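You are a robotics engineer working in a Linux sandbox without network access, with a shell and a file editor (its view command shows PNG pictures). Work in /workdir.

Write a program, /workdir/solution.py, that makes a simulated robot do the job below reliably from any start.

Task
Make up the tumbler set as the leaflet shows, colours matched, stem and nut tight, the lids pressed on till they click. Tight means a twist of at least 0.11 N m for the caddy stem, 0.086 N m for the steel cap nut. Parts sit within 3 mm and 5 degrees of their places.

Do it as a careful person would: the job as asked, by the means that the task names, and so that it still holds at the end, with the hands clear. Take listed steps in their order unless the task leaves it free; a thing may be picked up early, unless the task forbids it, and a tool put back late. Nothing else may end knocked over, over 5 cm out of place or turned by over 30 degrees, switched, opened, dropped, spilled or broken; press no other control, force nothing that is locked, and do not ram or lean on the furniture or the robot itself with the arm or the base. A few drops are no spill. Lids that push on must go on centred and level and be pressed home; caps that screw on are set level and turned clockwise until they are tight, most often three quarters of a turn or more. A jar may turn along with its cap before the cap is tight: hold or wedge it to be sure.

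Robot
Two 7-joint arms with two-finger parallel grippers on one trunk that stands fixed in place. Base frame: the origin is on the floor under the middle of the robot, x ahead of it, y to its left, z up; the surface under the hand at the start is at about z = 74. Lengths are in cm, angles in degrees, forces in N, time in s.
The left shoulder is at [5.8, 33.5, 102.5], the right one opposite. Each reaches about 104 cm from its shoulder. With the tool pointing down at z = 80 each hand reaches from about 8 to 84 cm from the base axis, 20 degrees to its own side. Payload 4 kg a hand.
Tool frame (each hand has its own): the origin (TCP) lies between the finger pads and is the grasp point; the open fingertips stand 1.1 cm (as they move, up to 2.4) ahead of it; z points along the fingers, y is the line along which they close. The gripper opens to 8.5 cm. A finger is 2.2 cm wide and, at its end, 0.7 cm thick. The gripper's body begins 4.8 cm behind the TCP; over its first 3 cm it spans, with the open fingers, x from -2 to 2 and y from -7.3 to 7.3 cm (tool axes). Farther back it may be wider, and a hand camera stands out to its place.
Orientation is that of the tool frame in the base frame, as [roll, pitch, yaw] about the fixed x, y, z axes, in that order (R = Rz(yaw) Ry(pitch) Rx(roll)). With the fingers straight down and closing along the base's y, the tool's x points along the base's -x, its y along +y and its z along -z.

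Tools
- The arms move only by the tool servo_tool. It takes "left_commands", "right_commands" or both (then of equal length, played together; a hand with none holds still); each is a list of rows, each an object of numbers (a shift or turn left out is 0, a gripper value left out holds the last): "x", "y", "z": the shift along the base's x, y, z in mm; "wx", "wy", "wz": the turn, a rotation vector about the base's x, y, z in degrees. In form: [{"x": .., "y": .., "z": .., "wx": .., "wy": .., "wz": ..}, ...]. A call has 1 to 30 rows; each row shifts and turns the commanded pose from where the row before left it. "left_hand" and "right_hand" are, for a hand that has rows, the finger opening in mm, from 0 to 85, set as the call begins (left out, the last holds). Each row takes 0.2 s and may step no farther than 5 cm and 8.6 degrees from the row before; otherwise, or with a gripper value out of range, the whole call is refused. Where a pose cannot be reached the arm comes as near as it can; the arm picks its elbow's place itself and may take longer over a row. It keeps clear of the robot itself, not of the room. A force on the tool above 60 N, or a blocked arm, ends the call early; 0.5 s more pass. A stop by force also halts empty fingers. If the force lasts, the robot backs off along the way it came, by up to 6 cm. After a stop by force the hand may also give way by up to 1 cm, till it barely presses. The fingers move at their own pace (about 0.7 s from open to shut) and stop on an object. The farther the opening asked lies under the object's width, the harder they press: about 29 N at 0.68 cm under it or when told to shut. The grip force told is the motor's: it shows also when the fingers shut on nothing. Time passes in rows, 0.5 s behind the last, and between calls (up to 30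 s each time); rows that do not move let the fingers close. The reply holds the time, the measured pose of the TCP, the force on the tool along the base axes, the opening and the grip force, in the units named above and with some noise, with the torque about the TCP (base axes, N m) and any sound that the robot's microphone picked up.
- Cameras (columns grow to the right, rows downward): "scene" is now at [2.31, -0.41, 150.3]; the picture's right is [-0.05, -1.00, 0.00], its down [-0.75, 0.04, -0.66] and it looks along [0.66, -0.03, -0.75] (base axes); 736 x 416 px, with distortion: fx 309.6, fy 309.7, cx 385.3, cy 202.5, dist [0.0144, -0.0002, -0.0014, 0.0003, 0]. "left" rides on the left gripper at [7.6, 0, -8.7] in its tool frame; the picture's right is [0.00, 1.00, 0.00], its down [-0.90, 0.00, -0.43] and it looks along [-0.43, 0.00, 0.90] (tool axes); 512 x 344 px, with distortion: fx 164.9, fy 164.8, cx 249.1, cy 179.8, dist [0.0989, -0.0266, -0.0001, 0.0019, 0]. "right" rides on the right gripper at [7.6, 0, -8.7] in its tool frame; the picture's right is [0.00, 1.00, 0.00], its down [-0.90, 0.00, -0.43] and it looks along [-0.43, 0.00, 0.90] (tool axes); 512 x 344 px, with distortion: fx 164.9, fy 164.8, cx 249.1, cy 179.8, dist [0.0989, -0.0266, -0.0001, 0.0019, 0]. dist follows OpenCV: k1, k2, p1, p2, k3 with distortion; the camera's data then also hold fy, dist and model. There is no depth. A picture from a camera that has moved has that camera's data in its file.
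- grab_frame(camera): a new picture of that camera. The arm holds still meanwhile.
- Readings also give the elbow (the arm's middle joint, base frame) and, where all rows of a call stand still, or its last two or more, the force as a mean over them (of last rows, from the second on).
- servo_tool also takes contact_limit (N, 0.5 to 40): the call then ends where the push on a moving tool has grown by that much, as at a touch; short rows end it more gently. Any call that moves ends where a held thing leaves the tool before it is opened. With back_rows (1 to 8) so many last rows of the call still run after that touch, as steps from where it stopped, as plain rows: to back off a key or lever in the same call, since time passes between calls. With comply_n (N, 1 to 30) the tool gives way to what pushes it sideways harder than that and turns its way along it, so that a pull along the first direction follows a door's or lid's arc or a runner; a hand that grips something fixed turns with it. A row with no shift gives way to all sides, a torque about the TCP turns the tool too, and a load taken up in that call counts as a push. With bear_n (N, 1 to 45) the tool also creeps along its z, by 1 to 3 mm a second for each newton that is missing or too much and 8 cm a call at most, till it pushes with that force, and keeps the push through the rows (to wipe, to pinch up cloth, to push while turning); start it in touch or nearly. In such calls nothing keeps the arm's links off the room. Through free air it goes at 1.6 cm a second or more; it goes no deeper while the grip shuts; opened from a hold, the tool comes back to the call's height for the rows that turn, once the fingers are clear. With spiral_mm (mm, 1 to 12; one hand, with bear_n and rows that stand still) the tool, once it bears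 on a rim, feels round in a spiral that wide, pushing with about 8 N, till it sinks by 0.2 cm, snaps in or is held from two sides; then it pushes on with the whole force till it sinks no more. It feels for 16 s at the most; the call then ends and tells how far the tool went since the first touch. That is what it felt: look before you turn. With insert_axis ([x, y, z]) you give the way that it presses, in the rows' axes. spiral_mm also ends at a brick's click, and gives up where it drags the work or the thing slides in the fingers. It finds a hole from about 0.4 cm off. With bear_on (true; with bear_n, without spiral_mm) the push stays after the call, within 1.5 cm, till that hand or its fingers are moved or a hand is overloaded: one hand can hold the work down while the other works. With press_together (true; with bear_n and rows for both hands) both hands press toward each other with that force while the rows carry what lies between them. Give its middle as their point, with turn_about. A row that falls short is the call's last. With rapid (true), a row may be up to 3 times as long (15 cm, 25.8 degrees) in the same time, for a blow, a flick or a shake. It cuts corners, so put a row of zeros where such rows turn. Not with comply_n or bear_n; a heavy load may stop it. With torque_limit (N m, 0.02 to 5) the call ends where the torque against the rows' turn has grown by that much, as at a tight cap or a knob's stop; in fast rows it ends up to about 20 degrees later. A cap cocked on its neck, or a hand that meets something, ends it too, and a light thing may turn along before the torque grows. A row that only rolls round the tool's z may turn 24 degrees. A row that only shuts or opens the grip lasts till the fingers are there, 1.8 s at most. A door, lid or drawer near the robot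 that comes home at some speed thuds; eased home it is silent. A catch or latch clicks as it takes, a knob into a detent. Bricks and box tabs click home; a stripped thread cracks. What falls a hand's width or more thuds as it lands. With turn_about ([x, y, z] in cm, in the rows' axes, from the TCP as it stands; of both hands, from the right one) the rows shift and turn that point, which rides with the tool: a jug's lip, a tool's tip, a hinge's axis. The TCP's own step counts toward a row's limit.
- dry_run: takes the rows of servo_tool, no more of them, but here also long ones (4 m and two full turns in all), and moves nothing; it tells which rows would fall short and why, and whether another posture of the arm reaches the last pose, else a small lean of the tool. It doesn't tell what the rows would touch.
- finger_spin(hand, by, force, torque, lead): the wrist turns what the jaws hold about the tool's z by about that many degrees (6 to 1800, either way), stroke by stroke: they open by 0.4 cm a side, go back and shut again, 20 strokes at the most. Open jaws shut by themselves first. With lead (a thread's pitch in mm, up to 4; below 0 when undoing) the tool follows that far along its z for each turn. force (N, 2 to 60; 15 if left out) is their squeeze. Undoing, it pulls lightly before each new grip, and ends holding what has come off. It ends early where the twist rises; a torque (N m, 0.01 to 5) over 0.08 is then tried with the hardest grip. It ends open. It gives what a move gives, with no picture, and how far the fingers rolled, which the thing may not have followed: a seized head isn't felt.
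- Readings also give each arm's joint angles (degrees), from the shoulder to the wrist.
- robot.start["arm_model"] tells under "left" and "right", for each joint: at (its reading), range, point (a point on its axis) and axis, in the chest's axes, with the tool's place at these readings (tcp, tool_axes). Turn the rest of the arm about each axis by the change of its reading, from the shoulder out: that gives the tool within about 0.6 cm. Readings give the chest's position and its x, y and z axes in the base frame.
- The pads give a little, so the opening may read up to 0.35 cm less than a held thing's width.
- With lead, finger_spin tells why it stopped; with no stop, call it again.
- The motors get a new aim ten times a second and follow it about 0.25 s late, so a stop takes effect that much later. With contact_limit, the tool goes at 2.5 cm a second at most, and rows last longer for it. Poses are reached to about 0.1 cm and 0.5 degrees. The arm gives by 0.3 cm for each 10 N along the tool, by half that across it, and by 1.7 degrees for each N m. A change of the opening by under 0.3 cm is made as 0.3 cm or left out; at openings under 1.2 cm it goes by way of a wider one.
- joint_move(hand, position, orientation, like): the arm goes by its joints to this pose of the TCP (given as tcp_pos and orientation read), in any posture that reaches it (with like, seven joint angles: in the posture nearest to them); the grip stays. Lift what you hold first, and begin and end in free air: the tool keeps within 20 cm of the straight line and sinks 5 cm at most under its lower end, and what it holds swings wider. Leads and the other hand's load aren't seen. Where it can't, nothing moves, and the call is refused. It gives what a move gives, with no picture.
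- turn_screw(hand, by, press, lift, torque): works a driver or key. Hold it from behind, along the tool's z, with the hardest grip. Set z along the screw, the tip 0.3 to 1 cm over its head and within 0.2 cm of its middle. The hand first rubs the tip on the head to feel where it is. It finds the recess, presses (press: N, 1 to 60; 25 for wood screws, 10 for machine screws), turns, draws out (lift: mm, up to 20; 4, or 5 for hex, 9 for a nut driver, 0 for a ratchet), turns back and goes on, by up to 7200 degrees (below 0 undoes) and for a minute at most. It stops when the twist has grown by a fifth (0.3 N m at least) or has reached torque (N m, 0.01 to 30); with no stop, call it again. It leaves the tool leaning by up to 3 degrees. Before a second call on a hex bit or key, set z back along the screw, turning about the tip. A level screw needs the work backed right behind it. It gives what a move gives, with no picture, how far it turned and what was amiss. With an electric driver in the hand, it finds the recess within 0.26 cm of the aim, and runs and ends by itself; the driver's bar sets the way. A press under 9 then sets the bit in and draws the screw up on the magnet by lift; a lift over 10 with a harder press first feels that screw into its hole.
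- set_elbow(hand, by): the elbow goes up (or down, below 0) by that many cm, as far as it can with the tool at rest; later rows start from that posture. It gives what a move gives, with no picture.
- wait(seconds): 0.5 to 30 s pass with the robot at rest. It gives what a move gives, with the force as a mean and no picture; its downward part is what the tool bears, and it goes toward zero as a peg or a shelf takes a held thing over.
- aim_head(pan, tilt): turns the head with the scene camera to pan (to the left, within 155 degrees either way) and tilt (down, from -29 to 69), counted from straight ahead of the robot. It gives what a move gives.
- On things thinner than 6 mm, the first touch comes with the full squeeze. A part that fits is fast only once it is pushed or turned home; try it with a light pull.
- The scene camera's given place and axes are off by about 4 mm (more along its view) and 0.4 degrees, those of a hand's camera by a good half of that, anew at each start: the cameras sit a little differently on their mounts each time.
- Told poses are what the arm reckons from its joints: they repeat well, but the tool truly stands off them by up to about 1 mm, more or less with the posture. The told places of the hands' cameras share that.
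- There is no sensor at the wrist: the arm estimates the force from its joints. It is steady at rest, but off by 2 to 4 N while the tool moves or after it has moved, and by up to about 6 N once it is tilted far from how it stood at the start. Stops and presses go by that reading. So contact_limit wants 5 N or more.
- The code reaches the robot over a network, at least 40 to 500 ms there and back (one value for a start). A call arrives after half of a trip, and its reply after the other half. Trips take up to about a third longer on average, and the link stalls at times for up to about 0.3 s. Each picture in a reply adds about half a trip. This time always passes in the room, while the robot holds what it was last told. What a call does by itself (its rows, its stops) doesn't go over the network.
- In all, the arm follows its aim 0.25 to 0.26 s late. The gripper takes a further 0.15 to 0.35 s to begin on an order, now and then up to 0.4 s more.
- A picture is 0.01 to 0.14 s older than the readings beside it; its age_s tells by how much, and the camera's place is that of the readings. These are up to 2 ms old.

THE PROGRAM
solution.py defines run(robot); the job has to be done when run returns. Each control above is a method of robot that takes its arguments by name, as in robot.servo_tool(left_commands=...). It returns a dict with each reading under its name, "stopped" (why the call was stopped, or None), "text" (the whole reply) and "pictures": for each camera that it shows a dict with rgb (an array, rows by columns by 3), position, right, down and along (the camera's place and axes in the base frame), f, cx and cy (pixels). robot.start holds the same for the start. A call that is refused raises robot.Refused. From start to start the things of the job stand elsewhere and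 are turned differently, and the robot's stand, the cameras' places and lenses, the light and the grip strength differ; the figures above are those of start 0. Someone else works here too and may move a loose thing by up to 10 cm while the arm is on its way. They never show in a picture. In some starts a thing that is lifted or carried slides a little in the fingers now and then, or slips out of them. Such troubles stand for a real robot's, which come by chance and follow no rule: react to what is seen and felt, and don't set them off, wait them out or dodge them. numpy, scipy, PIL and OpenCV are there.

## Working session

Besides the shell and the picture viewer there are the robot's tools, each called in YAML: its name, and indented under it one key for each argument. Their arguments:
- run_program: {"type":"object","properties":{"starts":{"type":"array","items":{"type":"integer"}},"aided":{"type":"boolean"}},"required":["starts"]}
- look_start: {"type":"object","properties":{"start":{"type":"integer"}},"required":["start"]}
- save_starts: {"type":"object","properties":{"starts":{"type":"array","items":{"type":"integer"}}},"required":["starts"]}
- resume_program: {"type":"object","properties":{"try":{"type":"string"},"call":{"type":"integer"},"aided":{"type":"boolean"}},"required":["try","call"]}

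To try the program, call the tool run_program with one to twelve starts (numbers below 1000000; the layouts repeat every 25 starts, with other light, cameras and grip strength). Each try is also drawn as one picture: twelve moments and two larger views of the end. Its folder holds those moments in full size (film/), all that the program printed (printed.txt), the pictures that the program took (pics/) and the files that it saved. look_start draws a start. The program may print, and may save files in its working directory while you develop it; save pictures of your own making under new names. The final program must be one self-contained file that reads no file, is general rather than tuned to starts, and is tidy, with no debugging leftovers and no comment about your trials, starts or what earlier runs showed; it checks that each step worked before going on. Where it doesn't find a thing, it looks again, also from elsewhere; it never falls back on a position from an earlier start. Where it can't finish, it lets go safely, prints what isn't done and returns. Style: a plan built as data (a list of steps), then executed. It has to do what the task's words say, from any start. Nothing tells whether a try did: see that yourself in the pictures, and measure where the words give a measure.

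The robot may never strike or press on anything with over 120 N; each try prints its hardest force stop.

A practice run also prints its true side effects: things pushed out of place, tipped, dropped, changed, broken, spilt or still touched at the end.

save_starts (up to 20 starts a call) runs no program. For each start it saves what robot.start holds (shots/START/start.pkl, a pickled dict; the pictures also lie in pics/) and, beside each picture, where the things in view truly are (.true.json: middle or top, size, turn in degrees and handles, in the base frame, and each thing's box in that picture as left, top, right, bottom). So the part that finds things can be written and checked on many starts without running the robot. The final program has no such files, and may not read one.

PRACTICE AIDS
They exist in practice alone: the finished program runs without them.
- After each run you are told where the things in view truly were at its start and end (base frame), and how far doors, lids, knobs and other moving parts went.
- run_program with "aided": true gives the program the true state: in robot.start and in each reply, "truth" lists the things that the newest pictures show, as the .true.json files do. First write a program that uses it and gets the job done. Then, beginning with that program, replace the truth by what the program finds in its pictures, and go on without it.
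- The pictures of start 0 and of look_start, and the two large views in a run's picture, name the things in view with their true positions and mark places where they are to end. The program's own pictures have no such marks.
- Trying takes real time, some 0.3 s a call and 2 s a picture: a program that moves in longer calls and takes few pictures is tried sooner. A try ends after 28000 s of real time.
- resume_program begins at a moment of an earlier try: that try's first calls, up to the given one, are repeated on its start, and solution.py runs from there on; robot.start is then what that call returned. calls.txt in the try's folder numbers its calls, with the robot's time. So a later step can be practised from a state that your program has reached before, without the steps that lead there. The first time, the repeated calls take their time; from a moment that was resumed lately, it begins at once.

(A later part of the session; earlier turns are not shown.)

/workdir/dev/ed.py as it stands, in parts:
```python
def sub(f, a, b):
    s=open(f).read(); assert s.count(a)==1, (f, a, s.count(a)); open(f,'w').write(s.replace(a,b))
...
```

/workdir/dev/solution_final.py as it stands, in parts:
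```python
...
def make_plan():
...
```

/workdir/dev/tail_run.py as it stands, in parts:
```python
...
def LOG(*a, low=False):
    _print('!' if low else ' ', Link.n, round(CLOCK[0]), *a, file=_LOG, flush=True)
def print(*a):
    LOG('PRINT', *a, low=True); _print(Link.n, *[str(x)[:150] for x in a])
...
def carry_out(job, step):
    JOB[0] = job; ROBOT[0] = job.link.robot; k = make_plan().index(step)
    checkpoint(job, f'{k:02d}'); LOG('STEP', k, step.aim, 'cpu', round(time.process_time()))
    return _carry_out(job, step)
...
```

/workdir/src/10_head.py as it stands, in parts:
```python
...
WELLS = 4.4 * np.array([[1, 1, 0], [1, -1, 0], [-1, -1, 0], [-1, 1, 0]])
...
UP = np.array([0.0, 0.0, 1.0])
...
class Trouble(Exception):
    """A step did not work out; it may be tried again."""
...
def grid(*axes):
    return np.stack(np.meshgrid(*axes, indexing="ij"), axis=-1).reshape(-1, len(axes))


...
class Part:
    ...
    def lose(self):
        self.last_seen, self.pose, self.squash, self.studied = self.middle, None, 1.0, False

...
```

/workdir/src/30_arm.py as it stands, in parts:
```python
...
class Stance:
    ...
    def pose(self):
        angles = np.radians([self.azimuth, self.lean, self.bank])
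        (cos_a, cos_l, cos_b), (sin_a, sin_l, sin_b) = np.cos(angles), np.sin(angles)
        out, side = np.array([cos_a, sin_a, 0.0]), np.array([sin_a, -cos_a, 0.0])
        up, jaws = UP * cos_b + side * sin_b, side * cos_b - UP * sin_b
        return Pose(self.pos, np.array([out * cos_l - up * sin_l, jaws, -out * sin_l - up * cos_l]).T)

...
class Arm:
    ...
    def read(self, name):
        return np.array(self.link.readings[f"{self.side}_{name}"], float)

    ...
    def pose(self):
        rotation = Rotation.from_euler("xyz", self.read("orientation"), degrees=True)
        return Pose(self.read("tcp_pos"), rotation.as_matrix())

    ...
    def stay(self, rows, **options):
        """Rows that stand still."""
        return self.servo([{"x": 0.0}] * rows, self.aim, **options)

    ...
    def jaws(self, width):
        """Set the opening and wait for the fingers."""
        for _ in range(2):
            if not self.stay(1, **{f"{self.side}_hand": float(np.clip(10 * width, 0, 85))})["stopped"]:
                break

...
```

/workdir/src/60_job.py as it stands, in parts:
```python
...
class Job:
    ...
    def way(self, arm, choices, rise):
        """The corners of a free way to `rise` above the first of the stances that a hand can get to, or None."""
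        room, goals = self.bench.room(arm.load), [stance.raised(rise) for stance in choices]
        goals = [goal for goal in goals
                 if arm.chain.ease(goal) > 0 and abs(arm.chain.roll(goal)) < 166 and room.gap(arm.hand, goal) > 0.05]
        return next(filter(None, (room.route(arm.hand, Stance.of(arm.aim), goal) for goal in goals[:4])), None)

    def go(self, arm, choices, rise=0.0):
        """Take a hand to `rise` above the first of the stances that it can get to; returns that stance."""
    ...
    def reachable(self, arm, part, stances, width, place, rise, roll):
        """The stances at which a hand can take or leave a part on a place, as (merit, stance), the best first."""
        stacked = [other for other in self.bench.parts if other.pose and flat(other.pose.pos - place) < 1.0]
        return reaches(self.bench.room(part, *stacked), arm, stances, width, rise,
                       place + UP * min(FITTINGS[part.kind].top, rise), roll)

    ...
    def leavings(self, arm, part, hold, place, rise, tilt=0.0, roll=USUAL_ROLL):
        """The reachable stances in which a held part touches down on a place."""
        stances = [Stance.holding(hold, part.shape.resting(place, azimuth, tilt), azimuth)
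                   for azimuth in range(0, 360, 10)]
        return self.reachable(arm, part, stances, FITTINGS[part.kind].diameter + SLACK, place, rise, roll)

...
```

```bash
cd /workdir; sed -n 560,778p src/60_job.py; cat src/70_plan.py; cat dev/t_well.py; cat /tmp/n3.py
```

```text
            LOG("grip", part.name, arm.side, stance.values, arm.width, arm.read("grasp_force"), low=part.studied)
            if not fitting.diameter - fitting.give - 0.45 < arm.width < fitting.diameter + 0.3:
                part.misread += (part.pose,)
                raise Trouble(f"the jaws missed the {part.name}")
        except Trouble:
            part.fumbled += (stance,)
            part.lose()
            raise

    def grip_crosswise(self, arm, part, hold, stance):
        """Grip a part anew at right angles, which centres it between the pads both ways; returns the new stance."""
        part.pose = stance.pose @ hold
        arm.jaws(opening(part))
        arm.rise(LIFT)
        stances = [other for _, other in self.takings(arm, part, hold, part.pose, arm.read("joint angles")[6])]
        stances.sort(key=lambda other: abs(other.pose.rot[:, 1] @ stance.pose.rot[:, 1]) // 0.25)
        stance = self.go(arm, stances, LIFT)
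        self.grip(arm, part, stance)
        return stance

    def pick(self, part, arm, hold, stances):
        """Take a part from one of the stances and lift it, unless it turns out to have been moved."""
        fitting, before = FITTINGS[part.kind], part.pose
        self.set_jaws(arm, (OPEN, opening(part)), stances[0].raised(LIFT))
        stance = self.go(arm, stances, LIFT)
        if not self.sight_before_taking(arm, part):
            return
        stance = arm.near_turn(Stance.of(part.pose @ before.inverse() @ stance.pose))
        if part.kind == "straw" and part.pose.tilt > 60:
            room = self.bench.room(part)
            deeper = next(stance.raised(-more) for more in (0.25, 0.12, 0.0)
                          if not more or min(room.hand_gap(stance.raised(-more), opening(part))) > 0.15)
            stance, hold = deeper, deeper.pose.inverse() @ stance.pose @ hold
        spread = (0.2, 0.03, 0.2, 0.3, 2.0) if part.studied else (0.3, 0.03, 0.001, 0.001, 0.001)
        self.grip(arm, part, stance)
        if part.kind == "nut" and abs(lean_of(hold)) < 1:
            jaws, stance = stance.pose.rot[:, 1], self.grip_crosswise(arm, part, hold, stance)
            spread = (0.03 + 0.3 * abs(jaws @ stance.pose.rot[:, 1]), 0.03, 0.001, 0.001, 0.001)
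        part.squash = min(1.0, (arm.width + 0.1) / fitting.diameter) if part.kind == "boot" else 1.0
        arm.load, arm.hold, arm.held_width, part.turned = part, arm.pose.inverse() @ stance.pose @ hold, arm.width, 0.0
        arm.hold.pos[1] = 0.0
        fit = self.measure_load(arm, arm.look(), spread, slid=part.studied)
        if part.studied and fit.support < 0.28 and fit.points >= 40:
            self.let_go(arm, None, opening(part))
            raise Trouble(f"the {part.name} is not between the pads as it should be")
        arm.play(stance.line_to(stance.raised(1.0), 0.3) + stance.raised(1.0).line_to(stance.raised(LIFT), 0.6))

    def drags(self, part):
        """The ways to draw a lying part along its length with the shut fingertips, as (arm, stances, shift).

        Those that lead away from the caddy come first, and of them the long ones.
        """
        room, along = self.bench.room(part), unit(part.pose.axis * [1, 1, 0])
        along *= math.copysign(1, along @ (part.middle - self.bench.caddy.pose.pos))
        for shift in along * grid([1, -1], DRAGS).prod(axis=1)[:, None]:
            moved = replace(part, pose=part.pose.shifted(shift))
            if moved.middle[0] > TABLE_FRONT + 2 and room.part_gap(moved) > -0.5:
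                for arm, height in product(self.arms, np.linspace(0.7, part.shape.height - 0.7, 11)):
                    top = part.pose.place(UP * height) + UP * part.shape.radius
                    stances = [stance for stance in pressing_stances(top, 0, (0, 15, 35, 55))
                               if all(room.hand_gap(stance.shifted(share * shift), 0)[0] > 0.3 for share in (0, 1, 0.5))
                               and arm.chain.ease(stance.shifted(shift)) > 0]
                    yield arm, [stance for _, stance in reaches(room, arm, stances, 0, 2.0, top)], shift

    def drag_out(self, part):
        """Drag a slender part out of a narrow place, after which it has to be found again; returns whether it can."""
        for arm, stances, shift in self.drags(part):
            if stances:
                arm.jaws(0)
            if self.way(arm, stances, 2.0):
                arm.glide(self.go(arm, stances, 2.0).raised(-0.6), 0.15, contact_limit=5)
                LOG("drag", part.name, arm.side, arm.stance.values, shift, low=True)
                arm.glide(arm.stance.shifted(shift), 0.3, bear_n=DRAG_PRESS, insert_axis=[0, 0, -1])
                part.pose = part.pose.shifted(shift)
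                part.lose()
                arm.rise(2.0)
                return True
        return False

    def fish_out(self, nut, well):
        """Get the nut out of the well with this middle and onto the table, where it has to be found again.

        The fingers fit in beside it only if it lies in the middle. It gets there when the jaws shut just above the rim,
        one way and then the other.
        """
        arm, fitting, mouth = self.arm_for(well), FITTINGS["nut"], 2 * WELL_RADIUS + 0.2
        stances = [Stance.holding(fitting.hold(lean), Pose(well + UP * (0.15 - fitting.lowest)), azimuth)
                   for lean, azimuth in grid([4, 10], range(0, 360, 10))]
        stances = [stance for _, stance in self.reachable(arm, nut, stances, mouth, well, LIFT, USUAL_ROLL)]
        pairs = [pair for pair in permutations(stances, 2) if abs(pair[0].pose.rot[:, 1] @ pair[1].pose.rot[:, 1]) < 0.4]
        nut.lose()
        if not pairs:
            raise Trouble("no hand gets at the nut in its well")
        for stance in pairs[0]:
            arm.jaws(mouth)
            stance = self.go(arm, [stance], LIFT)
            arm.glide(stance.raised(0.3), 0.5, contact_limit=8)
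            arm.settle(stance)
            arm.jaws(fitting.diameter - 0.3)
            LOG("fish", arm.side, stance.values, arm.width, low=True)
        arm.jaws(fitting.diameter + 0.55)
        arm.glide(stance.raised(0.1 - WELL_DEPTH), 0.15, contact_limit=6)
        arm.jaws(0)
        LOG("fished", arm.pose.pos - stance.pos, arm.width, low=True)
        if arm.width < fitting.diameter - 0.6:
            raise Trouble("the jaws missed the nut in its well")
        arm.load, arm.hold, arm.held_width = nut, arm.pose.inverse() @ Pose(well - UP * WELL_DEPTH), arm.width
        arm.rise(LIFT)
        self.put_down(arm)

    def make_room(self, part, shifted):
        """Pick up a neighbour of a part that is not among those `shifted` already; returns whether there is one."""
        for other in sorted(self.bench.loose(part, *shifted), key=lambda other: flat(other.middle - part.middle)):
            if other.kind in FITTINGS and not other.shape.slender and flat(other.middle - part.middle) < ELBOW_ROOM - 2:
                choice = self.choose_detour(other)
                if choice:
                    self.pick(other, *choice)
                    return True
        return False

    def take(self, part, goal, rise, shifted):
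        """Pick a part up, if possible so that it can go straight to the goal.

        If it is hemmed in, come down a little beside it, so that the jaws draw it clear; or drag it out; or make room.
        """
        well = min(self.bench.caddy.pose.place(WELLS), key=lambda well: flat(well - part.middle))
        if part.kind == "nut" and flat(well - part.middle) < WELL_RADIUS:
            return self.fish_out(part, well)
        pose, choice = part.pose, self.choose_grasp(part, part.pose, goal, rise)
        for aside in (0, 0.4, -0.4) if part.studied and 60 < pose.tilt < 120 else (0,):
            part.pose = pose.shifted(aside * unit(np.cross(UP, pose.axis)))
            choice, part.pose = choice or self.choose_detour(part), pose
        if choice:
            self.pick(part, *choice)
        elif not (part.shape.slender and 60 < pose.tilt < 120 and self.drag_out(part) or self.make_room(part, shifted)):
            part.lose()
            raise Trouble(f"neither hand can take the {part.name}")

    def can_deliver(self, arm, goal, rise):
        """Whether a hand holds its part in a way that is fit for putting it in, and can get to the goal with it."""
        return (FITTINGS[arm.load.kind].serves(arm.hold)
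                and self.way(arm, [stance for _, stance in self.leavings(arm, arm.load, arm.hold, goal, rise)], rise))

    def fetch(self, part, goal, rise):
        """Get a part into a hand that can take it to the goal and return that arm; None if it turns out to be there."""
        shifted = []
        for _ in range(20):
            arm = next((arm for arm in self.arms if arm.load), None)
            if arm and arm.load is not part:
                shifted.append(arm.load)
                self.put_down(arm, lambda pose: part.pose is None or flat(pose.pos - part.middle) > ELBOW_ROOM)
            elif arm and self.can_deliver(arm, goal, rise):
                return arm
            elif arm:
                self.put_down(arm, lambda pose: self.choose_grasp(part, pose, goal, rise))
            elif part.pose is None:
                self.find(part, goal)
                if part.pose is None:
                    raise Trouble(f"the {part.name} is not to be found")
            elif self.bench.lost():
                other = self.bench.lost()[0]
                self.find(other)
                other.last_seen = None
            elif np.linalg.norm(part.pose.pos - goal - UP * FITTINGS[part.kind].proud) < 0.4 and part.pose.tilt < 4:
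                return None
            else:
                self.take(part, goal, rise, shifted)
        raise Trouble(f"the {part.name} does not get into a hand")

    def measure_load(self, arm, view, spread=(0.1, 0.03, 0.1, 0.3, 1.0), slid=False):
        """Measure how the held part sits between the pads: along them, across them, in height and in tilt.

        If it may have `slid`, it is also looked for farther from where it sat; but not a straw, which is seen too much
        along its length for that.
        """
        part, tool = arm.load, view.hand[0]
        freedom, others = between_pads(part, tool, spread), self.bench.things(part, self.bench.caddy)
        fit = measure([view], part, part.pose, freedom, others)
        LOG("load", part.name, round(fit.support, 2), fit.points, (fit.pose.pos - part.pose.pos) @ freedom.axes, round(fit.pose.tilt, 2), low=np.linalg.norm(fit.pose.pos - part.pose.pos) > 0.25 or not fit.good)
        if slid and part.kind != "straw":
            slides = grid(steps(0.9, 0.15), [0], np.arange(-1.5, 0.7, 0.15), [0], steps(16, 1), [0])
            start = best_match([view], part, part.pose, slides, freedom, others)[0]
            far = measure([view], part, start, replace(freedom, spread=(0.3, 0.03, 0.3, 0.3, 3, 0.001)), others)
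            LOG("  far", round(far.support, 2), far.points, (far.pose.pos - part.pose.pos) @ freedom.axes, round(far.pose.tilt, 2), low=far.support > fit.support + 0.15)
            fit = far if far.support > max(fit.support + 0.2, 0.55) and far.points >= 50 else fit
        if fit.good:
            part.pose, arm.hold = fit.pose, tool.inverse() @ fit.pose
        return fit

    def let_go(self, arm, foot, width=None):
        """Open the jaws and leave the part standing on a place; without one, it has to be found again."""
        part, arm.load = arm.load, None
        part.lose()
        if foot is not None:
            part.pose = Pose(foot)
        arm.jaws(width or opening(part))

    def put_down(self, arm, suits=lambda pose: True):
        """Set the held part down on a free spot, if possible upright and in a pose that suits."""
        def suitable(spot, tilt, stances):
            return suits(part.shape.resting(spot, stances[0].azimuth, tilt) if part.shape.slender else Pose(spot))

        part = arm.load
        landings = (landing for side in resting_sides(part) for fussy in (True, False)
                    for landing in islice(self.landings(arm, part, arm.hold, side), 40)
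                    if not fussy or suitable(*landing))
        spot, tilt, stances = next((landing for landing in landings if self.way(arm, landing[2], HOVER)), [None] * 3)
        if spot is None:
            raise Trouble(f"there is no place to set the {part.name} down")
        azimuth = self.go(arm, stances, HOVER).azimuth
        self.measure_load(arm, arm.look(), slid=True)
        stance = Stance.holding(arm.hold, part.shape.resting(spot, azimuth, tilt), azimuth)
        LOG("put down", part.name, spot, round(tilt), stance.values, low=True)
        arm.settle(stance.raised(HOVER), 0.15)
        arm.glide(stance.raised(-0.8), 0.1, contact_limit=5)
        part.pose = arm.pose @ arm.hold
        self.let_go(arm, np.r_[part.pose.pos[:2], spot[2]] if abs(tilt) < 30 and part.kind != "nut" else None)
        arm.rise(LIFT)



# ----------------------------------------------------------------------------------------------
# The plan
# ----------------------------------------------------------------------------------------------

@dataclass(frozen=True)
class Step:
    aim: str
    action: object
    arguments: tuple = ()


WELL_NAMES = ("far left", "far right", "near right", "near left")
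TRIES = 6


def make_plan():
    plan = [Step("find the kit and draw the caddy near", Job.get_bearings),
            Step("set the stem on its stud", Job.fit, ("stem",)),
            Step("screw the stem tight", Job.screw_down, ("stem",)),
            Step("slide the grip on", Job.fit, ("grip",)),
            Step("set the cap nut on", Job.fit, ("nut",)),
            Step("screw the cap nut tight", Job.screw_down, ("nut",))]
    for kind in ("boot", "tumbler", "lid", "straw"):
        for well, name in enumerate(WELL_NAMES):
            plan.append(Step(f"put the {name} {kind} in", Job.fit, (kind, well)))
            if kind == "lid":
                plan.append(Step(f"press the {name} lid till it clicks", Job.press_lid, (well,)))
    return plan + [Step("take the hands away", Job.withdraw)]


def carry_out(job, step):
    """Try a step until it works; returns whether it did."""
    setback = None
    for _ in range(TRIES):
        try:
            if setback:
                job.recover(setback)
            step.action(job, *step.arguments)
            return True
        except Trouble as trouble:
            setback = trouble
            print(f"{step.aim}: {trouble}")
    return False


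def run(robot):
    job, (*work, finish) = Job(robot), make_plan()
    undone = list(dropwhile(lambda step: carry_out(job, step), work))
    job.bench.caddy.missed = False  # the hands can be taken away without it
    if not carry_out(job, finish):
        undone.append(finish)
    print("Not done: " + "; ".join(step.aim for step in undone) if undone else "The tumbler set is made up.")
import sys; sys.path.insert(0,'/workdir/dev')
from lib import *
job=undump('/workdir/runs/070_start95/ck_04.pkl'); bench=job.bench; nut=bench.part('nut'); nut.pose=None
arms={a.side:a for a in job.arms}
def V(n):
    f=glob.glob(f'/workdir/runs/069_start95/pics/{n}_*.png')[0]; side=f.split('_')[-1][:-4]
    if side=='scene': return View(pic(f))
    a=arms[side]; v=View(pic(f),a.mount,balance=a.balance); v.hand=(v.told@a.seat.inverse(),8.5); return v
def place_of(vs):
    A=np.zeros((3,3));b=np.zeros(3)
    for v in vs:
        t=v.hand[0]; P=np.eye(3)-np.outer(t.axis,t.axis); A+=P; b+=P@t.pos
    return np.linalg.solve(A,b)
if __name__=='__main__':
    nut.last_seen=np.array([60,-9,95.])
    for n in (297,300,304,310,385,403,432):
        v=V(n); print(n,[p[:2] for p in islice(bench.patches(v,nut),5)], (g:=bench.glinting(v)) and g.pos)
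    ims=[]
    for ns in [(297,300,304),(313,316,322),(330,334,337),(342,346,350),(357,360,364),(371,374,378),(389,392,398),(406,410,415),(420,423,427),(435,438,441),(446,450,454)]:
        vs=[V(n) for n in ns]; pl=place_of(vs); place=np.r_[pl[:2],TRAY_RIM if pl[2]<85 else 92.9]
        f=bench.measure_fallen(vs,nut,place,Pose(place)); found=replace(nut,pose=f.pose)
        print(ns,pl,'->',found.middle,f.pose.axis,round(f.support,2),f.points,bench.room().admits(found,vs))
        place=np.array([63.3,-10.5,TRAY_RIM]); f=bench.measure_fallen(vs,nut,place,Pose(place)); found=replace(nut,pose=f.pose)
        print('      at well ->',found.middle,f.pose.axis,round(f.support,2),f.points,bench.room().admits(found,vs))
import sys; sys.path.insert(0,'/workdir/dev')
from t_well import *
fitting=FITTINGS['nut']; mouth=5.3
for dy in (0,-5,6.6,11.6):
  bench.caddy.move_to(Pose(np.array([58,-6.6+dy,76.2])))
  for well in bench.caddy.pose.place(WELLS):
    nut.pose=Pose(well-UP); out=[]
    for arm in job.arms:
        stances = [Stance.holding(fitting.hold(lean), Pose(well + UP * (0.15 - fitting.lowest)), azimuth) for lean, azimuth in grid([4, 10], range(0, 360, 10))]
        stances = [stance for _, stance in job.reachable(arm, nut, stances, mouth, well, LIFT, USUAL_ROLL)]
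        pairs = [pair for pair in permutations(stances, 2) if abs(pair[0].pose.rot[:, 1] @ pair[1].pose.rot[:, 1]) < 0.4]
        out.append((arm.side+'*'*(arm is job.arm_for(well)),len(stances),pairs and [(int(s.azimuth),round(s.lean)) for s in pairs[0]]))
    print(well,out)
```

```bash
cd /workdir; export OMP_NUM_THREADS=1; grep -n "WELL_RADIUS\s*=\|WELL_DEPTH\s*=\|WELL_RADIUS, \|WELLS =" src/*.py; sed -i 's/grid(\[4, 10\], range/grid([10, 14, 18, 24], range/' /tmp/n3.py; bash dev/build.sh dev/tail_run.py; time python /tmp/n3.py; sed -n 1,140p src/10_head.py
```

```text
src/10_head.py:30:WELLS = 4.4 * np.array([[1, 1, 0], [1, -1, 0], [-1, -1, 0], [-1, 1, 0]])
src/10_head.py:31:WELL_RADIUS, WELL_DEPTH, RING_RADIUS = 2.55, 1.0, 3.17
[62.4 -2.2 76.2] [('left', 19, [(100, 24), (30, 14)]), ('right*', 15, [(100, 24), (350, 10)])]
[ 62.4 -11.   76.2] [('left', 0, []), ('right*', 32, [(290, 24), (20, 18)])]
[ 53.6 -11.   76.2] [('left', 35, [(180, 24), (250, 24)]), ('right*', 39, [(220, 18), (290, 24)])]
[53.6 -2.2 76.2] [('left', 38, [(140, 18), (70, 24)]), ('right*', 43, [(180, 24), (110, 24)])]
[62.4 -7.2 76.2] [('left', 16, []), ('right*', 25, [(110, 24), (40, 14)])]
[ 62.4 -16.   76.2] [('left', 0, []), ('right*', 26, [(270, 24), (20, 14)])]
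[ 53.6 -16.   76.2] [('left', 27, [(170, 10), (240, 14)]), ('right*', 39, [(260, 24), (180, 18)])]
[53.6 -7.2 76.2] [('left', 38, [(140, 18), (70, 24)]), ('right*', 43, [(180, 24), (110, 24)])]
[62.4  4.4 76.2] [('left*', 28, [(50, 24), (340, 14)]), ('right', 5, [])]
[62.4 -4.4 76.2] [('left', 6, []), ('right*', 30, [(310, 24), (20, 14)])]
[53.6 -4.4 76.2] [('left', 42, [(180, 24), (250, 24)]), ('right*', 39, [(220, 18), (290, 24)])]
[53.6  4.4 76.2] [('left*', 38, [(140, 18), (70, 24)]), ('right', 40, [(180, 24), (110, 24)])]
[62.4  9.4 76.2] [('left*', 24, [(90, 24), (20, 24)]), ('right', 0, [])]
[62.4  0.6 76.2] [('left*', 14, [(260, 24), (10, 10)]), ('right', 23, [(300, 24), (10, 10)])]
[53.6  0.6 76.2] [('left*', 45, [(180, 24), (250, 24)]), ('right', 39, [(220, 18), (290, 24)])]
[53.6  9.4 76.2] [('left*', 39, [(140, 18), (70, 24)]), ('right', 36, [(180, 24), (110, 24)])]
"""Make up the tumbler set: stem, grip, nut, boots, tumblers, lids and straws, in the leaflet's order.

Lengths are in cm, angles in degrees, forces in N; places are in the base frame unless said otherwise.
"""
import math
from copy import copy
from dataclasses import dataclass, field, replace
from functools import cache
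from itertools import dropwhile, islice, permutations, product

import cv2
import numpy as np
from scipy.ndimage import binary_erosion, binary_fill_holes, gaussian_filter1d, maximum_filter
from scipy.sparse.csgraph import dijkstra
from scipy.spatial import KDTree
from scipy.spatial.transform import Rotation

# ----------------------------------------------------------------------------------------------
# What the kit and the robot measure
# ----------------------------------------------------------------------------------------------

TABLE = 74.0
TABLE_FRONT, LEAFLET_FRONT, TABLE_HALF = 45.0, 83.5, 60.0
TRAY_FLOOR = TABLE + 0.6
TRAY_RIM = TABLE + 1.25
TRAY_HALF = np.array([15.2, 14.2])
HOLDER_ROW = np.array([[10.7, 11.0 - 5.22 * index, TRAY_FLOOR - TRAY_RIM] for index in range(4)])  # on their tray
CADDY_TOP = TABLE + 2.2
CADDY_HALF = 8.5
WELLS = 4.4 * np.array([[1, 1, 0], [1, -1, 0], [-1, -1, 0], [-1, 1, 0]])
WELL_RADIUS, WELL_DEPTH, RING_RADIUS = 2.55, 1.0, 3.17
STUD_HEIGHT = 1.1
STRAW_TIP = 12.9  # how far the middle of a straw's white tip is from its foot
COLOURS = ("purple", "green", "orange", "teal")
UP = np.array([0.0, 0.0, 1.0])


@dataclass(frozen=True)
class Shape:
    """A round part: its sections (radius, bottom, top) and the circles (radius, height) that show as edges.

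    `bore` is the inner radius of a cup that is shallow enough for its floor to show; `lying` is its tilt on its side.
    """
    sections: tuple
    circles: tuple = ()
    bore: float = 0.0
    lying: float = 90.0

    @property
    def radius(self):
        return max(section[0] for section in self.sections)

    @property
    def height(self):
        return self.sections[-1][2]

    @property
    def slender(self):
        return self.height > 8 * self.radius

    def resting(self, place, azimuth, tilt):
        """The pose in which the shape touches down on a place while it is tilted toward an azimuth."""
        rot = turn(UP * azimuth) @ turn([0, tilt, 0])
        axis = rot[:, 2]
        lowest = min(z * axis[2] - radius * flat(axis) for radius, *ends in self.sections for z in ends)
        return Pose(place - lowest * UP - axis * [1, 1, 0] * self.height / 2, rot)


SHAPES = {
    "stem": Shape(((0.88, 0, 15.0), (0.25, 15.0, 17.9)), ((0.88, 0), (0.88, 15.0), (0.22, 17.9))),
    "grip": Shape(((2.2, 0, 1.8),), ((0.33, 0), (2.2, 0.06), (2.19, 1.78), (0.33, 1.78))),
    "nut": Shape(((0.93, 0, 1.25), (0.8, 1.25, 1.65), (0.35, 1.65, 1.88)), ((0.3, 0), (0.95, 0), (0.81, 1.65))),
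    "boot": Shape(((2.5, 0, 2.6),), ((2.5, 0.26), (2.48, 2.57), (2.13, 2.57), (2.12, 0.4)), bore=2.13),
    "tumbler": Shape(((2.1, 0, 9.5),), ((2.1, 0.3), (1.79, 9.47))),
    "lid": Shape(((1.75, 0, 0.7), (2.2, 0.7, 1.7)),
                 ((0.42, 0), (1.72, 0.03), (2.2, 0.83), (2.17, 1.68), (0.42, 1.68))),
    "straw": Shape(((0.4, 0, 11.6), (0.6, 11.6, 14.2)), ((0.4, 0), (0.6, 11.6), (0.6, 14.2), (0.3, 14.2)), lying=89.0),
    "holder": Shape(((1.1, 0, 3.4),), ((1.1, 0), (1.1, 3.4))),
    "pin": Shape(((0.35, 0, 1.1),)),
}
CUPS = ("boot", "tumbler")
SNUG = ("boot", "tumbler", "lid")  # once fitted, these have so little play that they tell where the caddy is

# Hue, saturation and brightness (as a multiple of the table's) after white balance.
TINTS = {
    "purple": ((255, 305), (0.22, 2), (0.2, 9)),
    "green": ((78, 135), (0.22, 2), (0.2, 9)),
    "teal": ((158, 198), (0.24, 2), (0.2, 9)),
    "orange": ((12, 35), (0.56, 2), (0.3, 9)),
    "brown": ((8, 29), (0.28, 0.7), (0.25, 1.45)),
    "wood": ((29, 52), (0.26, 0.8), (0.5, 9)),
}


class Trouble(Exception):
    """A step did not work out; it may be tried again."""


class Blocked(Trouble):
    """A hand was held up on a way that seemed free."""


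def turn(vector):
    """The rotation matrix of a rotation vector in degrees."""
    return Rotation.from_rotvec(vector, degrees=True).as_matrix()


def unit(vector):
    return vector / np.maximum(np.linalg.norm(vector, axis=-1, keepdims=True), 1e-9)


def angle_between(first, second):
    return math.degrees(math.acos(min(max(unit(first) @ unit(second), -1), 1)))


def bearing_of(vector):
    return math.degrees(math.atan2(vector[1], vector[0]))


def wrap(angle):
    return (angle + 180.0) % 360.0 - 180.0


def flat(vector):
    """The horizontal length of a vector, or of each of many."""
    return np.linalg.norm(np.asarray(vector)[..., :2], axis=-1)


def ring(count):
    """Horizontal unit vectors spread evenly round a circle."""
    angles = (np.arange(count) + 0.5) * 2 * math.pi / count
    return np.stack([np.cos(angles), np.sin(angles), np.zeros(count)], axis=1)


def grid(*axes):
    return np.stack(np.meshgrid(*axes, indexing="ij"), axis=-1).reshape(-1, len(axes))


def steps(half, step):
    """Evenly spaced values from about -half to half, zero among them."""
real	0m10.665s
user	0m10.348s
sys	0m0.090s
```

```bash
cd /workdir; cat src/30_arm.py
```

```text
# ----------------------------------------------------------------------------------------------
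# The arms
# ----------------------------------------------------------------------------------------------

UPPER_ARM, FOREARM, WRIST_TO_TCP = 42.08, 31.43, 31.0
LONGEST_REACH = 72.6
LEAST_WRIST_BEND, WIDEST_WRIST_BEND, WIDEST_WRIST_TWIST = 18.0, 110.0, 125.0
USUAL_SWIVEL = 45.0
OPEN = 8.5


def lean_of(hold):
    """How far the hand leans from the axis of a part that has this pose in the tool frame."""
    return math.degrees(math.atan2(-hold.axis[0], -hold.axis[2]))


@dataclass
class Stance:
    """A tool pose: the camera lies toward `azimuth`, the hand leans that way by `lean`, and sideways by `bank`."""
    pos: np.ndarray
    azimuth: float
    lean: float
    bank: float = 0.0

    @classmethod
    def of(cls, pose):
        jaws, rise = pose.rot[:, 1], pose.rot[2]
        return cls(pose.pos, *np.degrees(np.arctan2([jaws[0], -rise[0], -jaws[2]], [-jaws[1], -rise[2], flat(jaws)])))

    @classmethod
    def aimed(cls, point, ahead, azimuth, lean):
        """The stance that has a point on its axis, so far ahead of the TCP."""
        return cls(point - ahead * cls(point, azimuth, lean).pose.axis, azimuth, lean)

    @classmethod
    def holding(cls, hold, pose, azimuth):
        """The stance that puts a held part's foot on a pose, with its axis as nearly so as level jaws can."""
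        stance = cls(pose.pos, azimuth, wrap(lean_of(hold) + pose.tilt_toward(azimuth)))
        return stance.shifted(-stance.pose.rot @ hold.pos)

    @property
    def pose(self):
        angles = np.radians([self.azimuth, self.lean, self.bank])
        (cos_a, cos_l, cos_b), (sin_a, sin_l, sin_b) = np.cos(angles), np.sin(angles)
        out, side = np.array([cos_a, sin_a, 0.0]), np.array([sin_a, -cos_a, 0.0])
        up, jaws = UP * cos_b + side * sin_b, side * cos_b - UP * sin_b
        return Pose(self.pos, np.array([out * cos_l - up * sin_l, jaws, -out * sin_l - up * cos_l]).T)

    @property
    def values(self):
        return np.r_[self.pos, self.azimuth, self.lean, self.bank]

    def apart(self, other):
        """How unlike another stance it is, as a length."""
        change = self.values - other.values
        return np.linalg.norm(np.r_[change[:3], wrap(change[3:])] * STANCE_METRIC)

    def shifted(self, by):
        return replace(self, pos=self.pos + by)

    def raised(self, by):
        """Moved upward, square to the line on which the jaws close."""
        azimuth, bank = math.radians(self.azimuth), math.radians(self.bank)
        aside = np.array([math.sin(azimuth), -math.cos(azimuth), 0])
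        return self.shifted(by * (UP * math.cos(bank) + aside * math.sin(bank)))

    def line_to(self, other, stride):
        """Stances along the straight way to another, no more than `stride` and 8 degrees apart."""
        start, change = self.values, other.values - self.values
        skew = math.sin(math.radians(max(abs(self.bank), abs(other.bank))))  # in a bank, swing and lean partly add up
        angle = math.sqrt(change[3:] @ change[3:] + 2 * skew * abs(change[3] * change[4]))
        count = math.ceil(max(np.linalg.norm(change[:3]) / stride, angle / min(8, 4 * stride), 1))
        return [Stance(row[:3], *row[3:]) for row in np.linspace(start, start + change, count + 1)[1:]]


class Chain:
    """The kinematics of one arm."""

    def __init__(self, start, side):
        model, chest = start["arm_model"][side], np.array(start["chest position"], float)
        self.rest, self.limits = np.array(model["at"], float), np.array(model["range"], float)
        self.points, self.axes = np.array(model["point"]) + chest, unit(np.array(model["axis"], float))
        self.tool = Pose(np.array(model["tcp"]) + chest, np.array(model["tool_axes"], float).T)
        self.shoulder = self.points[1]
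        self.outward = 1.0 if side == "left" else -1.0

    def forward(self, joints):
        """The tool's pose and the elbow's place at these joint angles, and how the tool moves with each joint."""
        link, points, axes = Pose(np.zeros(3)), [], []
        for point, axis, rot in zip(self.points, self.axes, turn(self.axes * (joints - self.rest)[:, None])):
            points.append(link.place(point))
            axes.append(link.rot @ axis)
            link = link @ Pose(point - rot @ point, rot)
        tool = link @ self.tool
        return tool, points[3], np.vstack([np.cross(axes, tool.pos - np.array(points)).T / 100, np.transpose(axes)])

    def follow(self, joints, stances):
        """How many of the stances the arm gets through before a joint nears its end or the elbow strays."""
        lowest, highest = np.minimum(self.limits[:, 0] + 4, joints), np.maximum(self.limits[:, 1] - 4, joints)
        if joints[5] > 0:
            lowest[5] = min(joints[5], LEAST_WRIST_BEND - 6)
        for count, stance in enumerate(stances):
            goal = stance.pose
            for _ in range(5):
                tool, elbow, rates = self.forward(joints)
                miss = np.r_[(goal.pos - tool.pos) / 100, Rotation.from_matrix(goal.rot @ tool.rot.T).as_rotvec()]
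                change = np.degrees(rates.T @ np.linalg.solve(rates @ rates.T + 1e-6 * np.eye(6), miss))
                joints = joints + change * min(1.0, 8 / max(abs(change).max(), 1e-9))
                if abs(change).max() < 2:
                    break
            strayed = count > 8 and np.linalg.norm(elbow - self.posture(goal)[0]) > 14
            if strayed or abs(change).max() > 4 or np.any(joints < lowest - 0.5) or np.any(joints > highest + 0.5):
                return count
        return len(stances)

    def posture(self, pose):
        """Where the elbow and the wrist are at a tool pose, with the elbow swung outward as usual."""
        wrist = pose.pos - WRIST_TO_TCP * pose.axis
        span, line = np.linalg.norm(wrist - self.shoulder), unit(wrist - self.shoulder)
        along = (span ** 2 + UPPER_ARM ** 2 - FOREARM ** 2) / (2 * span)
        across = turn(-line * self.outward * USUAL_SWIVEL) @ unit(UP - line * line[2])
        return self.shoulder + along * line + math.sqrt(max(UPPER_ARM ** 2 - along ** 2, 0)) * across, wrist

    def ease(self, stance):
        """How far a stance lies within the arm's reach and the wrist's bend and twist, in cm; below zero it is out."""
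        pose = stance.pose
        elbow, wrist = self.posture(pose)
        forearm, span = unit(wrist - elbow), np.linalg.norm(wrist - self.shoulder)
        bend = angle_between(forearm, pose.axis)
        twist = angle_between(*(line - forearm * (line @ forearm) for line in (self.shoulder - elbow, pose.axis)))
        return min(LONGEST_REACH - span, span - 32, (WIDEST_WRIST_BEND - bend) / 2,
                   (bend - LEAST_WRIST_BEND) / 2, (WIDEST_WRIST_TWIST - twist) / 2)

    def roll(self, stance):
        """The angle of the last joint at a stance."""
        pose = stance.pose
        elbow, wrist = self.posture(pose)
        hinge = np.cross(wrist - elbow, pose.axis) @ pose.rot
        return math.degrees(math.atan2(-self.outward * hinge[0], -hinge[1]))


@dataclass
class Hand:
    """A gripper at an opening; `load` is the part that it holds, and `hold` that part's pose in the tool frame."""
    chain: Chain
    width: float
    load: Part = None
    hold: Pose = None


class Link:
    """The robot's controls, with its newest readings."""

    def __init__(self, robot):
        self.robot, self.readings = robot, dict(robot.start)

    def call(self, control, **arguments):
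        try:
            reply = getattr(self.robot, control)(**arguments)
        except self.robot.Refused as refusal:
            raise Trouble(f"{control} was refused: {refusal}") from None
        self.readings.update(reply)
        return reply

    def picture(self, camera):
        return self.call("grab_frame", camera=camera)["pictures"][camera]


class Arm:
    """One arm with its gripper and camera."""

    def __init__(self, link, side):
        self.link, self.side = link, side
        self.chain = Chain(link.robot.start, side)
        self.aim = self.pose
        self.seat = self.pose.inverse() @ View(link.robot.start["pictures"][side]).told
        self.mount = self.balance = self.load = self.hold = self.held_width = None
        self.bumps = []

    def read(self, name):
        return np.array(self.link.readings[f"{self.side}_{name}"], float)

    @property
    def pose(self):
        rotation = Rotation.from_euler("xyz", self.read("orientation"), degrees=True)
        return Pose(self.read("tcp_pos"), rotation.as_matrix())

    @property
    def stance(self):
        return Stance.of(self.pose)

    @property
    def width(self):
        return float(self.read("width"))

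    @property
    def hand(self):
        return Hand(self.chain, self.width, self.load, self.hold)

    @property
    def flipped(self):
        """Whether the shoulder, elbow or wrist is the other way round, where the joints soon come to their ends."""
        elbow, wrist = self.read("elbow") - self.chain.shoulder, self.chain.posture(self.pose)[1] - self.chain.shoulder
        return self.read("joint angles")[[1, 5]].min() < 0 or self.chain.outward * elbow @ np.cross(UP, wrist) < 0

    def near_turn(self, stance):
        """The stance, with its azimuth counted the short way round from the present one."""
        now = Stance.of(self.aim).azimuth
        return replace(stance, azimuth=now + wrap(stance.azimuth - now))

    def servo(self, rows, aim, **options):
        """Send rows that lead to a new aim, and notice if what the hand holds has left the fingers."""
        reply = self.link.call("servo_tool", **{f"{self.side}_commands": rows}, **options)
        self.aim = self.pose if reply["stopped"] or "bear_n" in options else aim
        if self.load and ("left the tool" in reply["text"] or self.width < self.held_width - 0.7):
            part, self.load = self.load, None
            part.pose = self.pose @ self.hold
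            part.lose()
            raise Trouble(f"the {part.name} slipped out of the fingers")
        return reply

    def play(self, stances, **options):
        """Send the tool through the stances, one row each; returns the last reply."""
        stances = Stance.of(self.aim).line_to(self.near_turn(stances[0]), 4.0) + stances[1:]
        for first in range(0, len(stances), 30):
            poses, rows = [self.aim] + [stance.pose for stance in stances[first:first + 30]], []
            for before, after in zip(poses, poses[1:]):
                twist = Rotation.from_matrix(after.rot @ before.rot.T).as_rotvec(degrees=True)
                values = np.round(np.r_[10 * (after.pos - before.pos), twist], 4)
                rows.append(dict(zip(("x", "y", "z", "wx", "wy", "wz"), values.tolist())))
            reply = self.servo(rows, poses[-1], **options)
            if reply["stopped"] or np.linalg.norm(self.pose.pos - self.aim.pos) > 1.5:
                self.aim = self.pose
                break
        return reply

    def sweep(self, corners):
        """Go through free air from corner to corner, putting the elbow back in its place whenever it strays.

        If the hand does not get through, it goes back a little; from then on it feels its way near that place.
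        """
        stride = 3.5 if not self.load else 1.5 if self.load.studied else 2.5
        stances = [stance for pair in zip(corners, corners[1:])
                   for stance in pair[0].line_to(pair[1], stride) + [pair[1]]]
        while stances:
            self.tidy_elbow()
            count = min(max(self.chain.follow(self.read("joint angles"), stances), 2), len(stances))
            leg, stances = [Stance.of(self.aim)] + stances[:count], stances[count:]
            wary = any(np.linalg.norm(stance.pos - bump.pos) < 12 for stance in leg for bump in self.bumps)
            stopped = self.play(leg[1:], **({"contact_limit": 14} if wary else {}))["stopped"]
            if stopped or np.linalg.norm(self.pose.pos - leg[-1].pos) > 1.5:
                self.bumps.append(self.stance)
                reached = np.argmin([self.stance.apart(stance) for stance in leg])
                self.play(leg[:max(reached, 1)][:-3:-1], contact_limit=20)
                raise Blocked(f"the {self.side} hand did not get through: {stopped or 'it fell short'}")
        self.tidy_elbow()

    def glide(self, goal, stride=2.0, **options):
        """Move straight to a stance."""
        return self.play(Stance.of(self.aim).line_to(self.near_turn(goal), stride), **options)

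    def stay(self, rows, **options):
        """Rows that stand still."""
        return self.servo([{"x": 0.0}] * rows, self.aim, **options)

    def spin(self, by, **options):
        """Turn the tool about the upright through its TCP; above zero is anticlockwise from above."""
        count = math.ceil(abs(by) / 8)
        for first in range(0, count, 30):
            if self.servo([{"wz": float(by / count)}] * min(30, count - first), self.aim, **options)["stopped"]:
                break
        self.aim = self.pose

    def rise(self, by):
        """Go straight up, also after a press, which leaves the arm's own aim lower than the tool."""
        goal = Stance.of(self.aim).raised(by)
        self.glide(goal, 0.8)
        self.aim = self.pose
        if self.aim.pos[2] < goal.pos[2] - 0.3:
            self.glide(goal, 0.8)

    def settle(self, goal, within=0.06):
        """Come to rest on a stance in free air, as exactly as the joints allow."""
        for _ in range(3):
            goal = self.near_turn(goal)
            self.play(Stance.of(self.aim).line_to(goal, 1.5) + [goal] * 3)
            if np.linalg.norm(self.pose.pos - goal.pos) < within:
                return
            self.aim = self.pose
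        if np.linalg.norm(self.pose.pos - goal.pos) > 0.5:
            raise Trouble(f"the {self.side} hand does not get to its place")

    def jaws(self, width):
        """Set the opening and wait for the fingers."""
        for _ in range(2):
            if not self.stay(1, **{f"{self.side}_hand": float(np.clip(10 * width, 0, 85))})["stopped"]:
                break

    def swing_to(self, stance, joints):
        """Go by the joints to a stance, in the posture nearest to the given one."""
        orientation = Rotation.from_matrix(stance.pose.rot).as_euler("xyz", degrees=True)
        self.link.call("joint_move", hand=self.side, position=stance.pos.tolist(), orientation=orientation.tolist(),
                       like=[float(angle) for angle in joints])
        self.aim = self.pose

    def tidy_elbow(self):
        rise = self.chain.posture(self.pose)[0][2] - self.read("elbow")[2]
        if abs(rise) > 3.0:
            self.link.call("set_elbow", hand=self.side, by=float(rise))
            self.aim = self.pose

    def look(self):
        view = View(self.link.picture(self.side), self.mount, balance=self.balance)
        view.hand = (view.told @ self.seat.inverse(), self.width)
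        if self.load:
            self.load.pose = view.hand[0] @ self.hold
        return view
```

```bash
cd /workdir; export OMP_NUM_THREADS=1; cat dev/ed.py; python - <<'E'
exec(open('dev/ed.py').read())
sub(J, "grid([4, 10], range(0, 360, 10))]\n        stances = [stance for _, stance in self.reachable(arm, nut,", "grid([10, 14, 18], range(0, 360, 10))]\n        stances = [stance for _, stance in self.reachable(arm, nut,")
sub(J, "        pairs = [pair for pair in permutations(stances, 2) if abs(pair[0].pose.rot[:, 1] @ pair[1].pose.rot[:, 1]) < 0.4]\n",
       "        pairs = [(one, other) for one, other in permutations(stances, 2)\n                 if abs(math.cos(math.radians(one.azimuth - other.azimuth))) < 0.4]\n")
sub(J, "        for stance in pairs[0]:\n", "        for stance in min(pairs, key=lambda pair: pair[0].lean + pair[1].lean):\n")
E
cat > dev/e_well.py <<'E'
# dev only: lets the nut go once over a well; runs the plan up to the nut
_insert = Job.insert; DONE = []
def _dropping_insert(job, arm, well, rise):
    part = arm.load
    if part.kind != 'nut' or DONE: return _insert(job, arm, well, rise)
    DONE.append(1); rnd = np.random.default_rng(7 + int(100 * job.link.robot.start['left_tcp_pos'][0]))
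    for k in rnd.permutation(4):
        off = rnd.uniform(-1, 1, 3) * [0.9, 0.9, 0]; h = rnd.choice([0.6, 2.0, 5.0])
        place = job.bench.caddy.pose.place(WELLS[k]) + off + UP * h
        hold = arm.hold
        st = [s for _, s in job.leavings(arm, part, hold, place, 2.0)]
        if st and job.way(arm, st, 0):
            job.go(arm, st); break
    else:
        LOG('NO WELL', low=True); return _insert(job, arm, well, rise)
    arm.jaws(3.2); part.pose = arm.pose @ arm.hold; arm.load = None
    LOG('DROP', k, place, off, h, low=True)
    part.lose(); arm.stay(4)
    raise Trouble(f'the {part.name} slipped out (on purpose)')
Job.insert = _dropping_insert
def run(robot):
    job, plan = Job(robot), make_plan()
    for step in plan[:5]:
        if not carry_out(job, step):
            print('gave up'); return
    print('nut is on')
E
bash dev/build.sh; python dev/lint.py; bash dev/build.sh dev/tail_run.py dev/e_well.py; sed -n 1,199p src/50_bench.py
```

```text
def sub(f, a, b):
    s=open(f).read(); assert s.count(a)==1, (f, a, s.count(a)); open(f,'w').write(s.replace(a,b))
def between(f, a, b, new):
    s=open(f).read(); i=s.index(a); j=s.index(b,i) if b else len(s); open(f,'w').write(s[:i]+new+s[j:])
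H,V,A,R,B,J,P=['/workdir/src/'+n+'.py' for n in ('10_head','20_vision','30_arm','40_room','50_bench','60_job','70_plan')]
unused run
2923 lines; over 120: 0 over 125: 0 max 120
[]


# ----------------------------------------------------------------------------------------------
# What is known of the table
# ----------------------------------------------------------------------------------------------

class Bench:
    """The caddy, the trays and the parts, where they were last seen; a part that is not found has no pose."""

    def __init__(self):
        self.caddy, self.trays = Caddy(None), {}
        self.parts = [Part(kind, colour) for kind in ("tumbler", "boot", "lid") for colour in COLOURS]
        self.parts += [Part("stem", "wood"), Part("grip", "brown")] + [Part("holder", "wood") for _ in COLOURS]
        self.parts += [Part("straw", "steel") for _ in COLOURS] + [Part("nut", "steel"), Part("pin", "steel")]

    def of_kind(self, kind):
        return [part for part in self.parts if part.kind == kind]

    def part(self, kind, colour=None):
        return next(part for part in self.of_kind(kind) if colour in (None, part.colour))

    def things(self, *but):
        return [thing for thing in [self.caddy] + self.parts if thing.pose is not None and thing not in but]

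    def loose(self, *but):
        """The parts that stand or lie about."""
        return self.things(self.caddy, *self.caddy.parts, *but)

    def lost(self):
        return [part for part in self.parts if part.pose is None and part.last_seen is not None]

    def coloured(self):
        """Everything that accounts for some colour in a picture."""
        rims = [Band("wood", tray.place(square_outline(TRAY_HALF, 0.8)), TRAY_RIM - TABLE)
                for tray in self.trays.values()]
        return self.things() + self.caddy.bands + rims

    def room(self, *but):
        return Room(self.things(*but), list(self.trays.values()), self.caddy)

    def fill_stands(self):
        """As the kit comes, a straw stands in each holder and the stem on a pin."""
        for straw, holder in zip(self.of_kind("straw"), self.of_kind("holder")):
            straw.pose = holder.pose
        self.part("pin").pose = self.part("stem").pose

    def place_caddy(self, view):
        """Look for the bare caddy in a view; returns whether it shows."""
        caddy = find_caddy(view)
        if caddy:
            self.caddy = replace(caddy, colours=ring_colours(view, caddy))
        return caddy is not None

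    def place_holders(self, view):
        """Put the row of holders on the tray where most of it shows; the straws that stand in them go along."""
        holders, trays = self.of_kind("holder"), list(self.trays.values())
        straws = [straw for straw in self.loose() if straw.kind == "straw"]
        others = self.things(*holders, *straws)
        for places in (tray.place(HOLDER_ROW) for tray in trays):
            scores = [spot(view, holders[0], trays, others, place)[1] for place in places]
            LOG("holders", places[0], np.array(scores))
            if sum(score > 0.55 for score in scores) >= 2:
                stands = [(straw, holder) for straw, holder in product(straws, holders)
                          if holder.pose and flat(straw.pose.pos - holder.pose.pos) < 1 and straw.pose.tilt < 15]
                for holder, place in zip(holders, places):
                    holder.pose = Pose(place)
                for straw, holder in stands:
                    straw.pose = holder.pose

    def search(self, view):
        """Look anywhere in a view for the coloured parts that have not been seen yet."""
        unseen = [part for part in self.parts if part.pose is None and part.last_seen is None and part.colour in TINTS]
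        spot_all(view, unseen, list(self.trays.values()), self.things())

    def glinting(self, view):
        """The pose in which the nut seems to stand, or None."""
        pose, score = spot(view, self.part("nut"), list(self.trays.values()), self.things())
        return pose if score > 0.8 else None

    def patches(self, view, part):
        """The places that have much of the part's colour to spare, those near where it was last seen first."""
        places = grid(*WORK_AREA, [TRAY_RIM])
        chart = from_above(view, colour_chart(view, part, self.coloured()), TRAY_RIM + 0.5)
        amount = cv2.GaussianBlur(chart, (0, 0), 1.0 + part.shape.radius).ravel()
        amount *= (places[:, 0] < LEAFLET_FRONT) & (abs(places[:, 1] - self.caddy.pose.pos[1]) < TABLE_HALF - 5)
        if part.last_seen is not None:
            amount *= 1 - flat(places - part.last_seen) / 80
        while amount.max() > 0.25:
            place = places[amount.argmax()]
            amount[flat(places - place) < 3 + part.shape.height / 2] = 0
            yield place

    def likely_places(self, view, part):
        """Where a lost part may be, to judge by a view.

        Steel shows badly, so it is also sought under the place where it was last seen; the nut may only glint. The stem
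        does not show on the caddy.
        """
        places = list(islice(self.patches(view, part), 2))
        if part.colour == "steel" and part.last_seen is not None:
            places.insert(0 if part.kind == "straw" else 1, np.r_[part.last_seen[:2], TRAY_RIM])
        if part.kind == "nut" and (pose := self.glinting(view)):
            places.insert(1, np.r_[pose.pos[:2], TRAY_RIM])
        return places + [self.caddy.pose.pos] * (part.kind == "stem")

    def nut_places(self, near):
        """Where the nut may rest near a place: on the table or a flat part, or high up on the grip or its thread."""
        if near[2] > CADDY_TOP + 5:
            places = grid(steps(2.1, 0.15), steps(2.1, 0.15), [0]) + near
            places[flat(places - near) < 1.1] = near + UP * FITTINGS["nut"].proud
            return places[flat(places - near) < SHAPES["grip"].radius]
        places = grid(steps(3.6, 0.15), steps(3.6, 0.15), [0]) + near
        places[:, 2] = self.room().floor(places, 0.0)
        for other in self.loose():
            if other.kind in ("lid", "grip"):
                places[flat(places - other.middle) < other.shape.radius, 2] = other.middle[2] + other.shape.height / 2
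        return places

    def measure_fallen(self, views, part, place, guess):
        """The best fit of a part that lies in any way near a place."""
        room = self.room()
        if part.kind == "straw":
            return measure_straw(views, part, place, guess, room)
        if part.kind == "nut":
            return measure_nut(views, part, self.nut_places(place), room.things)
        poses = poses_by_colour(views, part, self.coloured(), place) + [guess]
        if part.kind == "stem" and flat(place - self.caddy.pose.pos) < CADDY_HALF:
            poses += poses_by_edges([view.without(self.caddy.bands[-1:]) for view in views], part, self.caddy.pose.pos)
        return at_rest(views, part, measure_anyhow(views, part, poses, room.things), room)

    def spot_near(self, view, part, within):
        """Where a standing part shows best near its place, how well, and the other things that count in the view."""
        others = [thing for thing in self.things(part) if flat(thing.pose.pos - part.pose.pos) > 1.0]
        return *spot(view, part, list(self.trays.values()), others, part.pose.pos, within), others

    def sighted(self, view, part, within=1.2, needed=0.55):
        """How well the outline of a standing part fits near its place, where it is then put; 0 if it does not show."""
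        pose, score, others = self.spot_near(view, part, within)
        if not score > needed:
            return 0.0
        fit = measure([view], part, pose, others=others, search=0.6)
        part.pose = fit.pose if fit.good else pose
        return max(fit.support, 0.01)

    def identify(self, view, part):
        """Which part stands in a part's place; it changes places with one of its colour that suits clearly better."""
        def merit(candidate):
            pose, score, others = self.spot_near(view, replace(candidate, pose=part.pose), 1.8)
            return score + measure([view], candidate, pose, others=others, search=0.6).support if pose else math.nan

        for other in self.parts:
            if (other.colour == part.colour in COLOURS and other is not part and other not in self.caddy.parts
                    and not other.studied and merit(other) > max(merit(part) + 0.25, 1.6)):
                LOG("swap", part.name, other.name, part.pose.pos, low=True)
                part.pose, other.pose = other.pose, part.pose
                part.last_seen, other.last_seen = other.last_seen, part.last_seen
                return other
        return part

    def note_moves(self, view, *but):
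        """Follow any coloured part that a view shows to have left its place; one near by that has gone is lost."""
        for part in self.loose(*but):
            if part.colour in TINTS and part.kind != "holder" and not part.studied:
                score = self.spot_near(view, part, 1.2)[1]
                if score < 0.2 and not self.sighted(view, part, 11.0, 0.8):
                    LOG("gone?", part.name, round(score, 2), round(flat(part.pose.pos - view.eye)), low=True)
                    if part.colour in COLOURS and flat(part.pose.pos - view.eye) < 20:
                        part.lose()

    def caddy_sighted(self, view):
        """Whether the caddy, with what is fitted to it, shows at or near its place; if so it is measured anew."""
        caddy, others = self.caddy, self.loose()
        for shift, step, swing in ((0.3, 0.1, 2), (1.8, 0.2, 24)):
            near = steps(shift, step)
            changes = grid(near, near, [0], [0], [0], steps(swing, 2))
            rough = best_match([view], caddy, caddy.pose, changes, others=others)[0]
            fit = measure([view], caddy, rough, LYING_FLAT, others)
            LOG("caddy", len(caddy.parts), fit.pose.pos - caddy.pose.pos, round(fit.pose.yaw, 1), round(fit.support, 2), fit.points, low=fit.support < 0.7)
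            needed = np.interp(len(caddy.parts), [3, 4, 10], [0.75, 0.6, 0.5])
            caddy.missed = not (fit.support > needed and fit.points > 40)
            if not caddy.missed:
                caddy.move_to(fit.pose)
                break
        return not caddy.missed

    def knocked_out(self, view, part):
        """Whether a fitted part's colour and outline are gone while the caddy is in its place; if so it is lost."""
        others = self.things(part)
        LOG("base", part.name, round(colour_share(view, part, others), 2), low=not colour_share(view, part, others) > 0.6)
        if not colour_share(view, part, others) < 0.3 or measure([view], part, part.pose, others=others).support > 0.52:
            return False
        pose = part.pose
        self.caddy.parts.remove(part)
        part.lose()
        if self.caddy_sighted(view):
            return True
        part.pose = pose
        self.caddy.parts.append(part)
        return False
```

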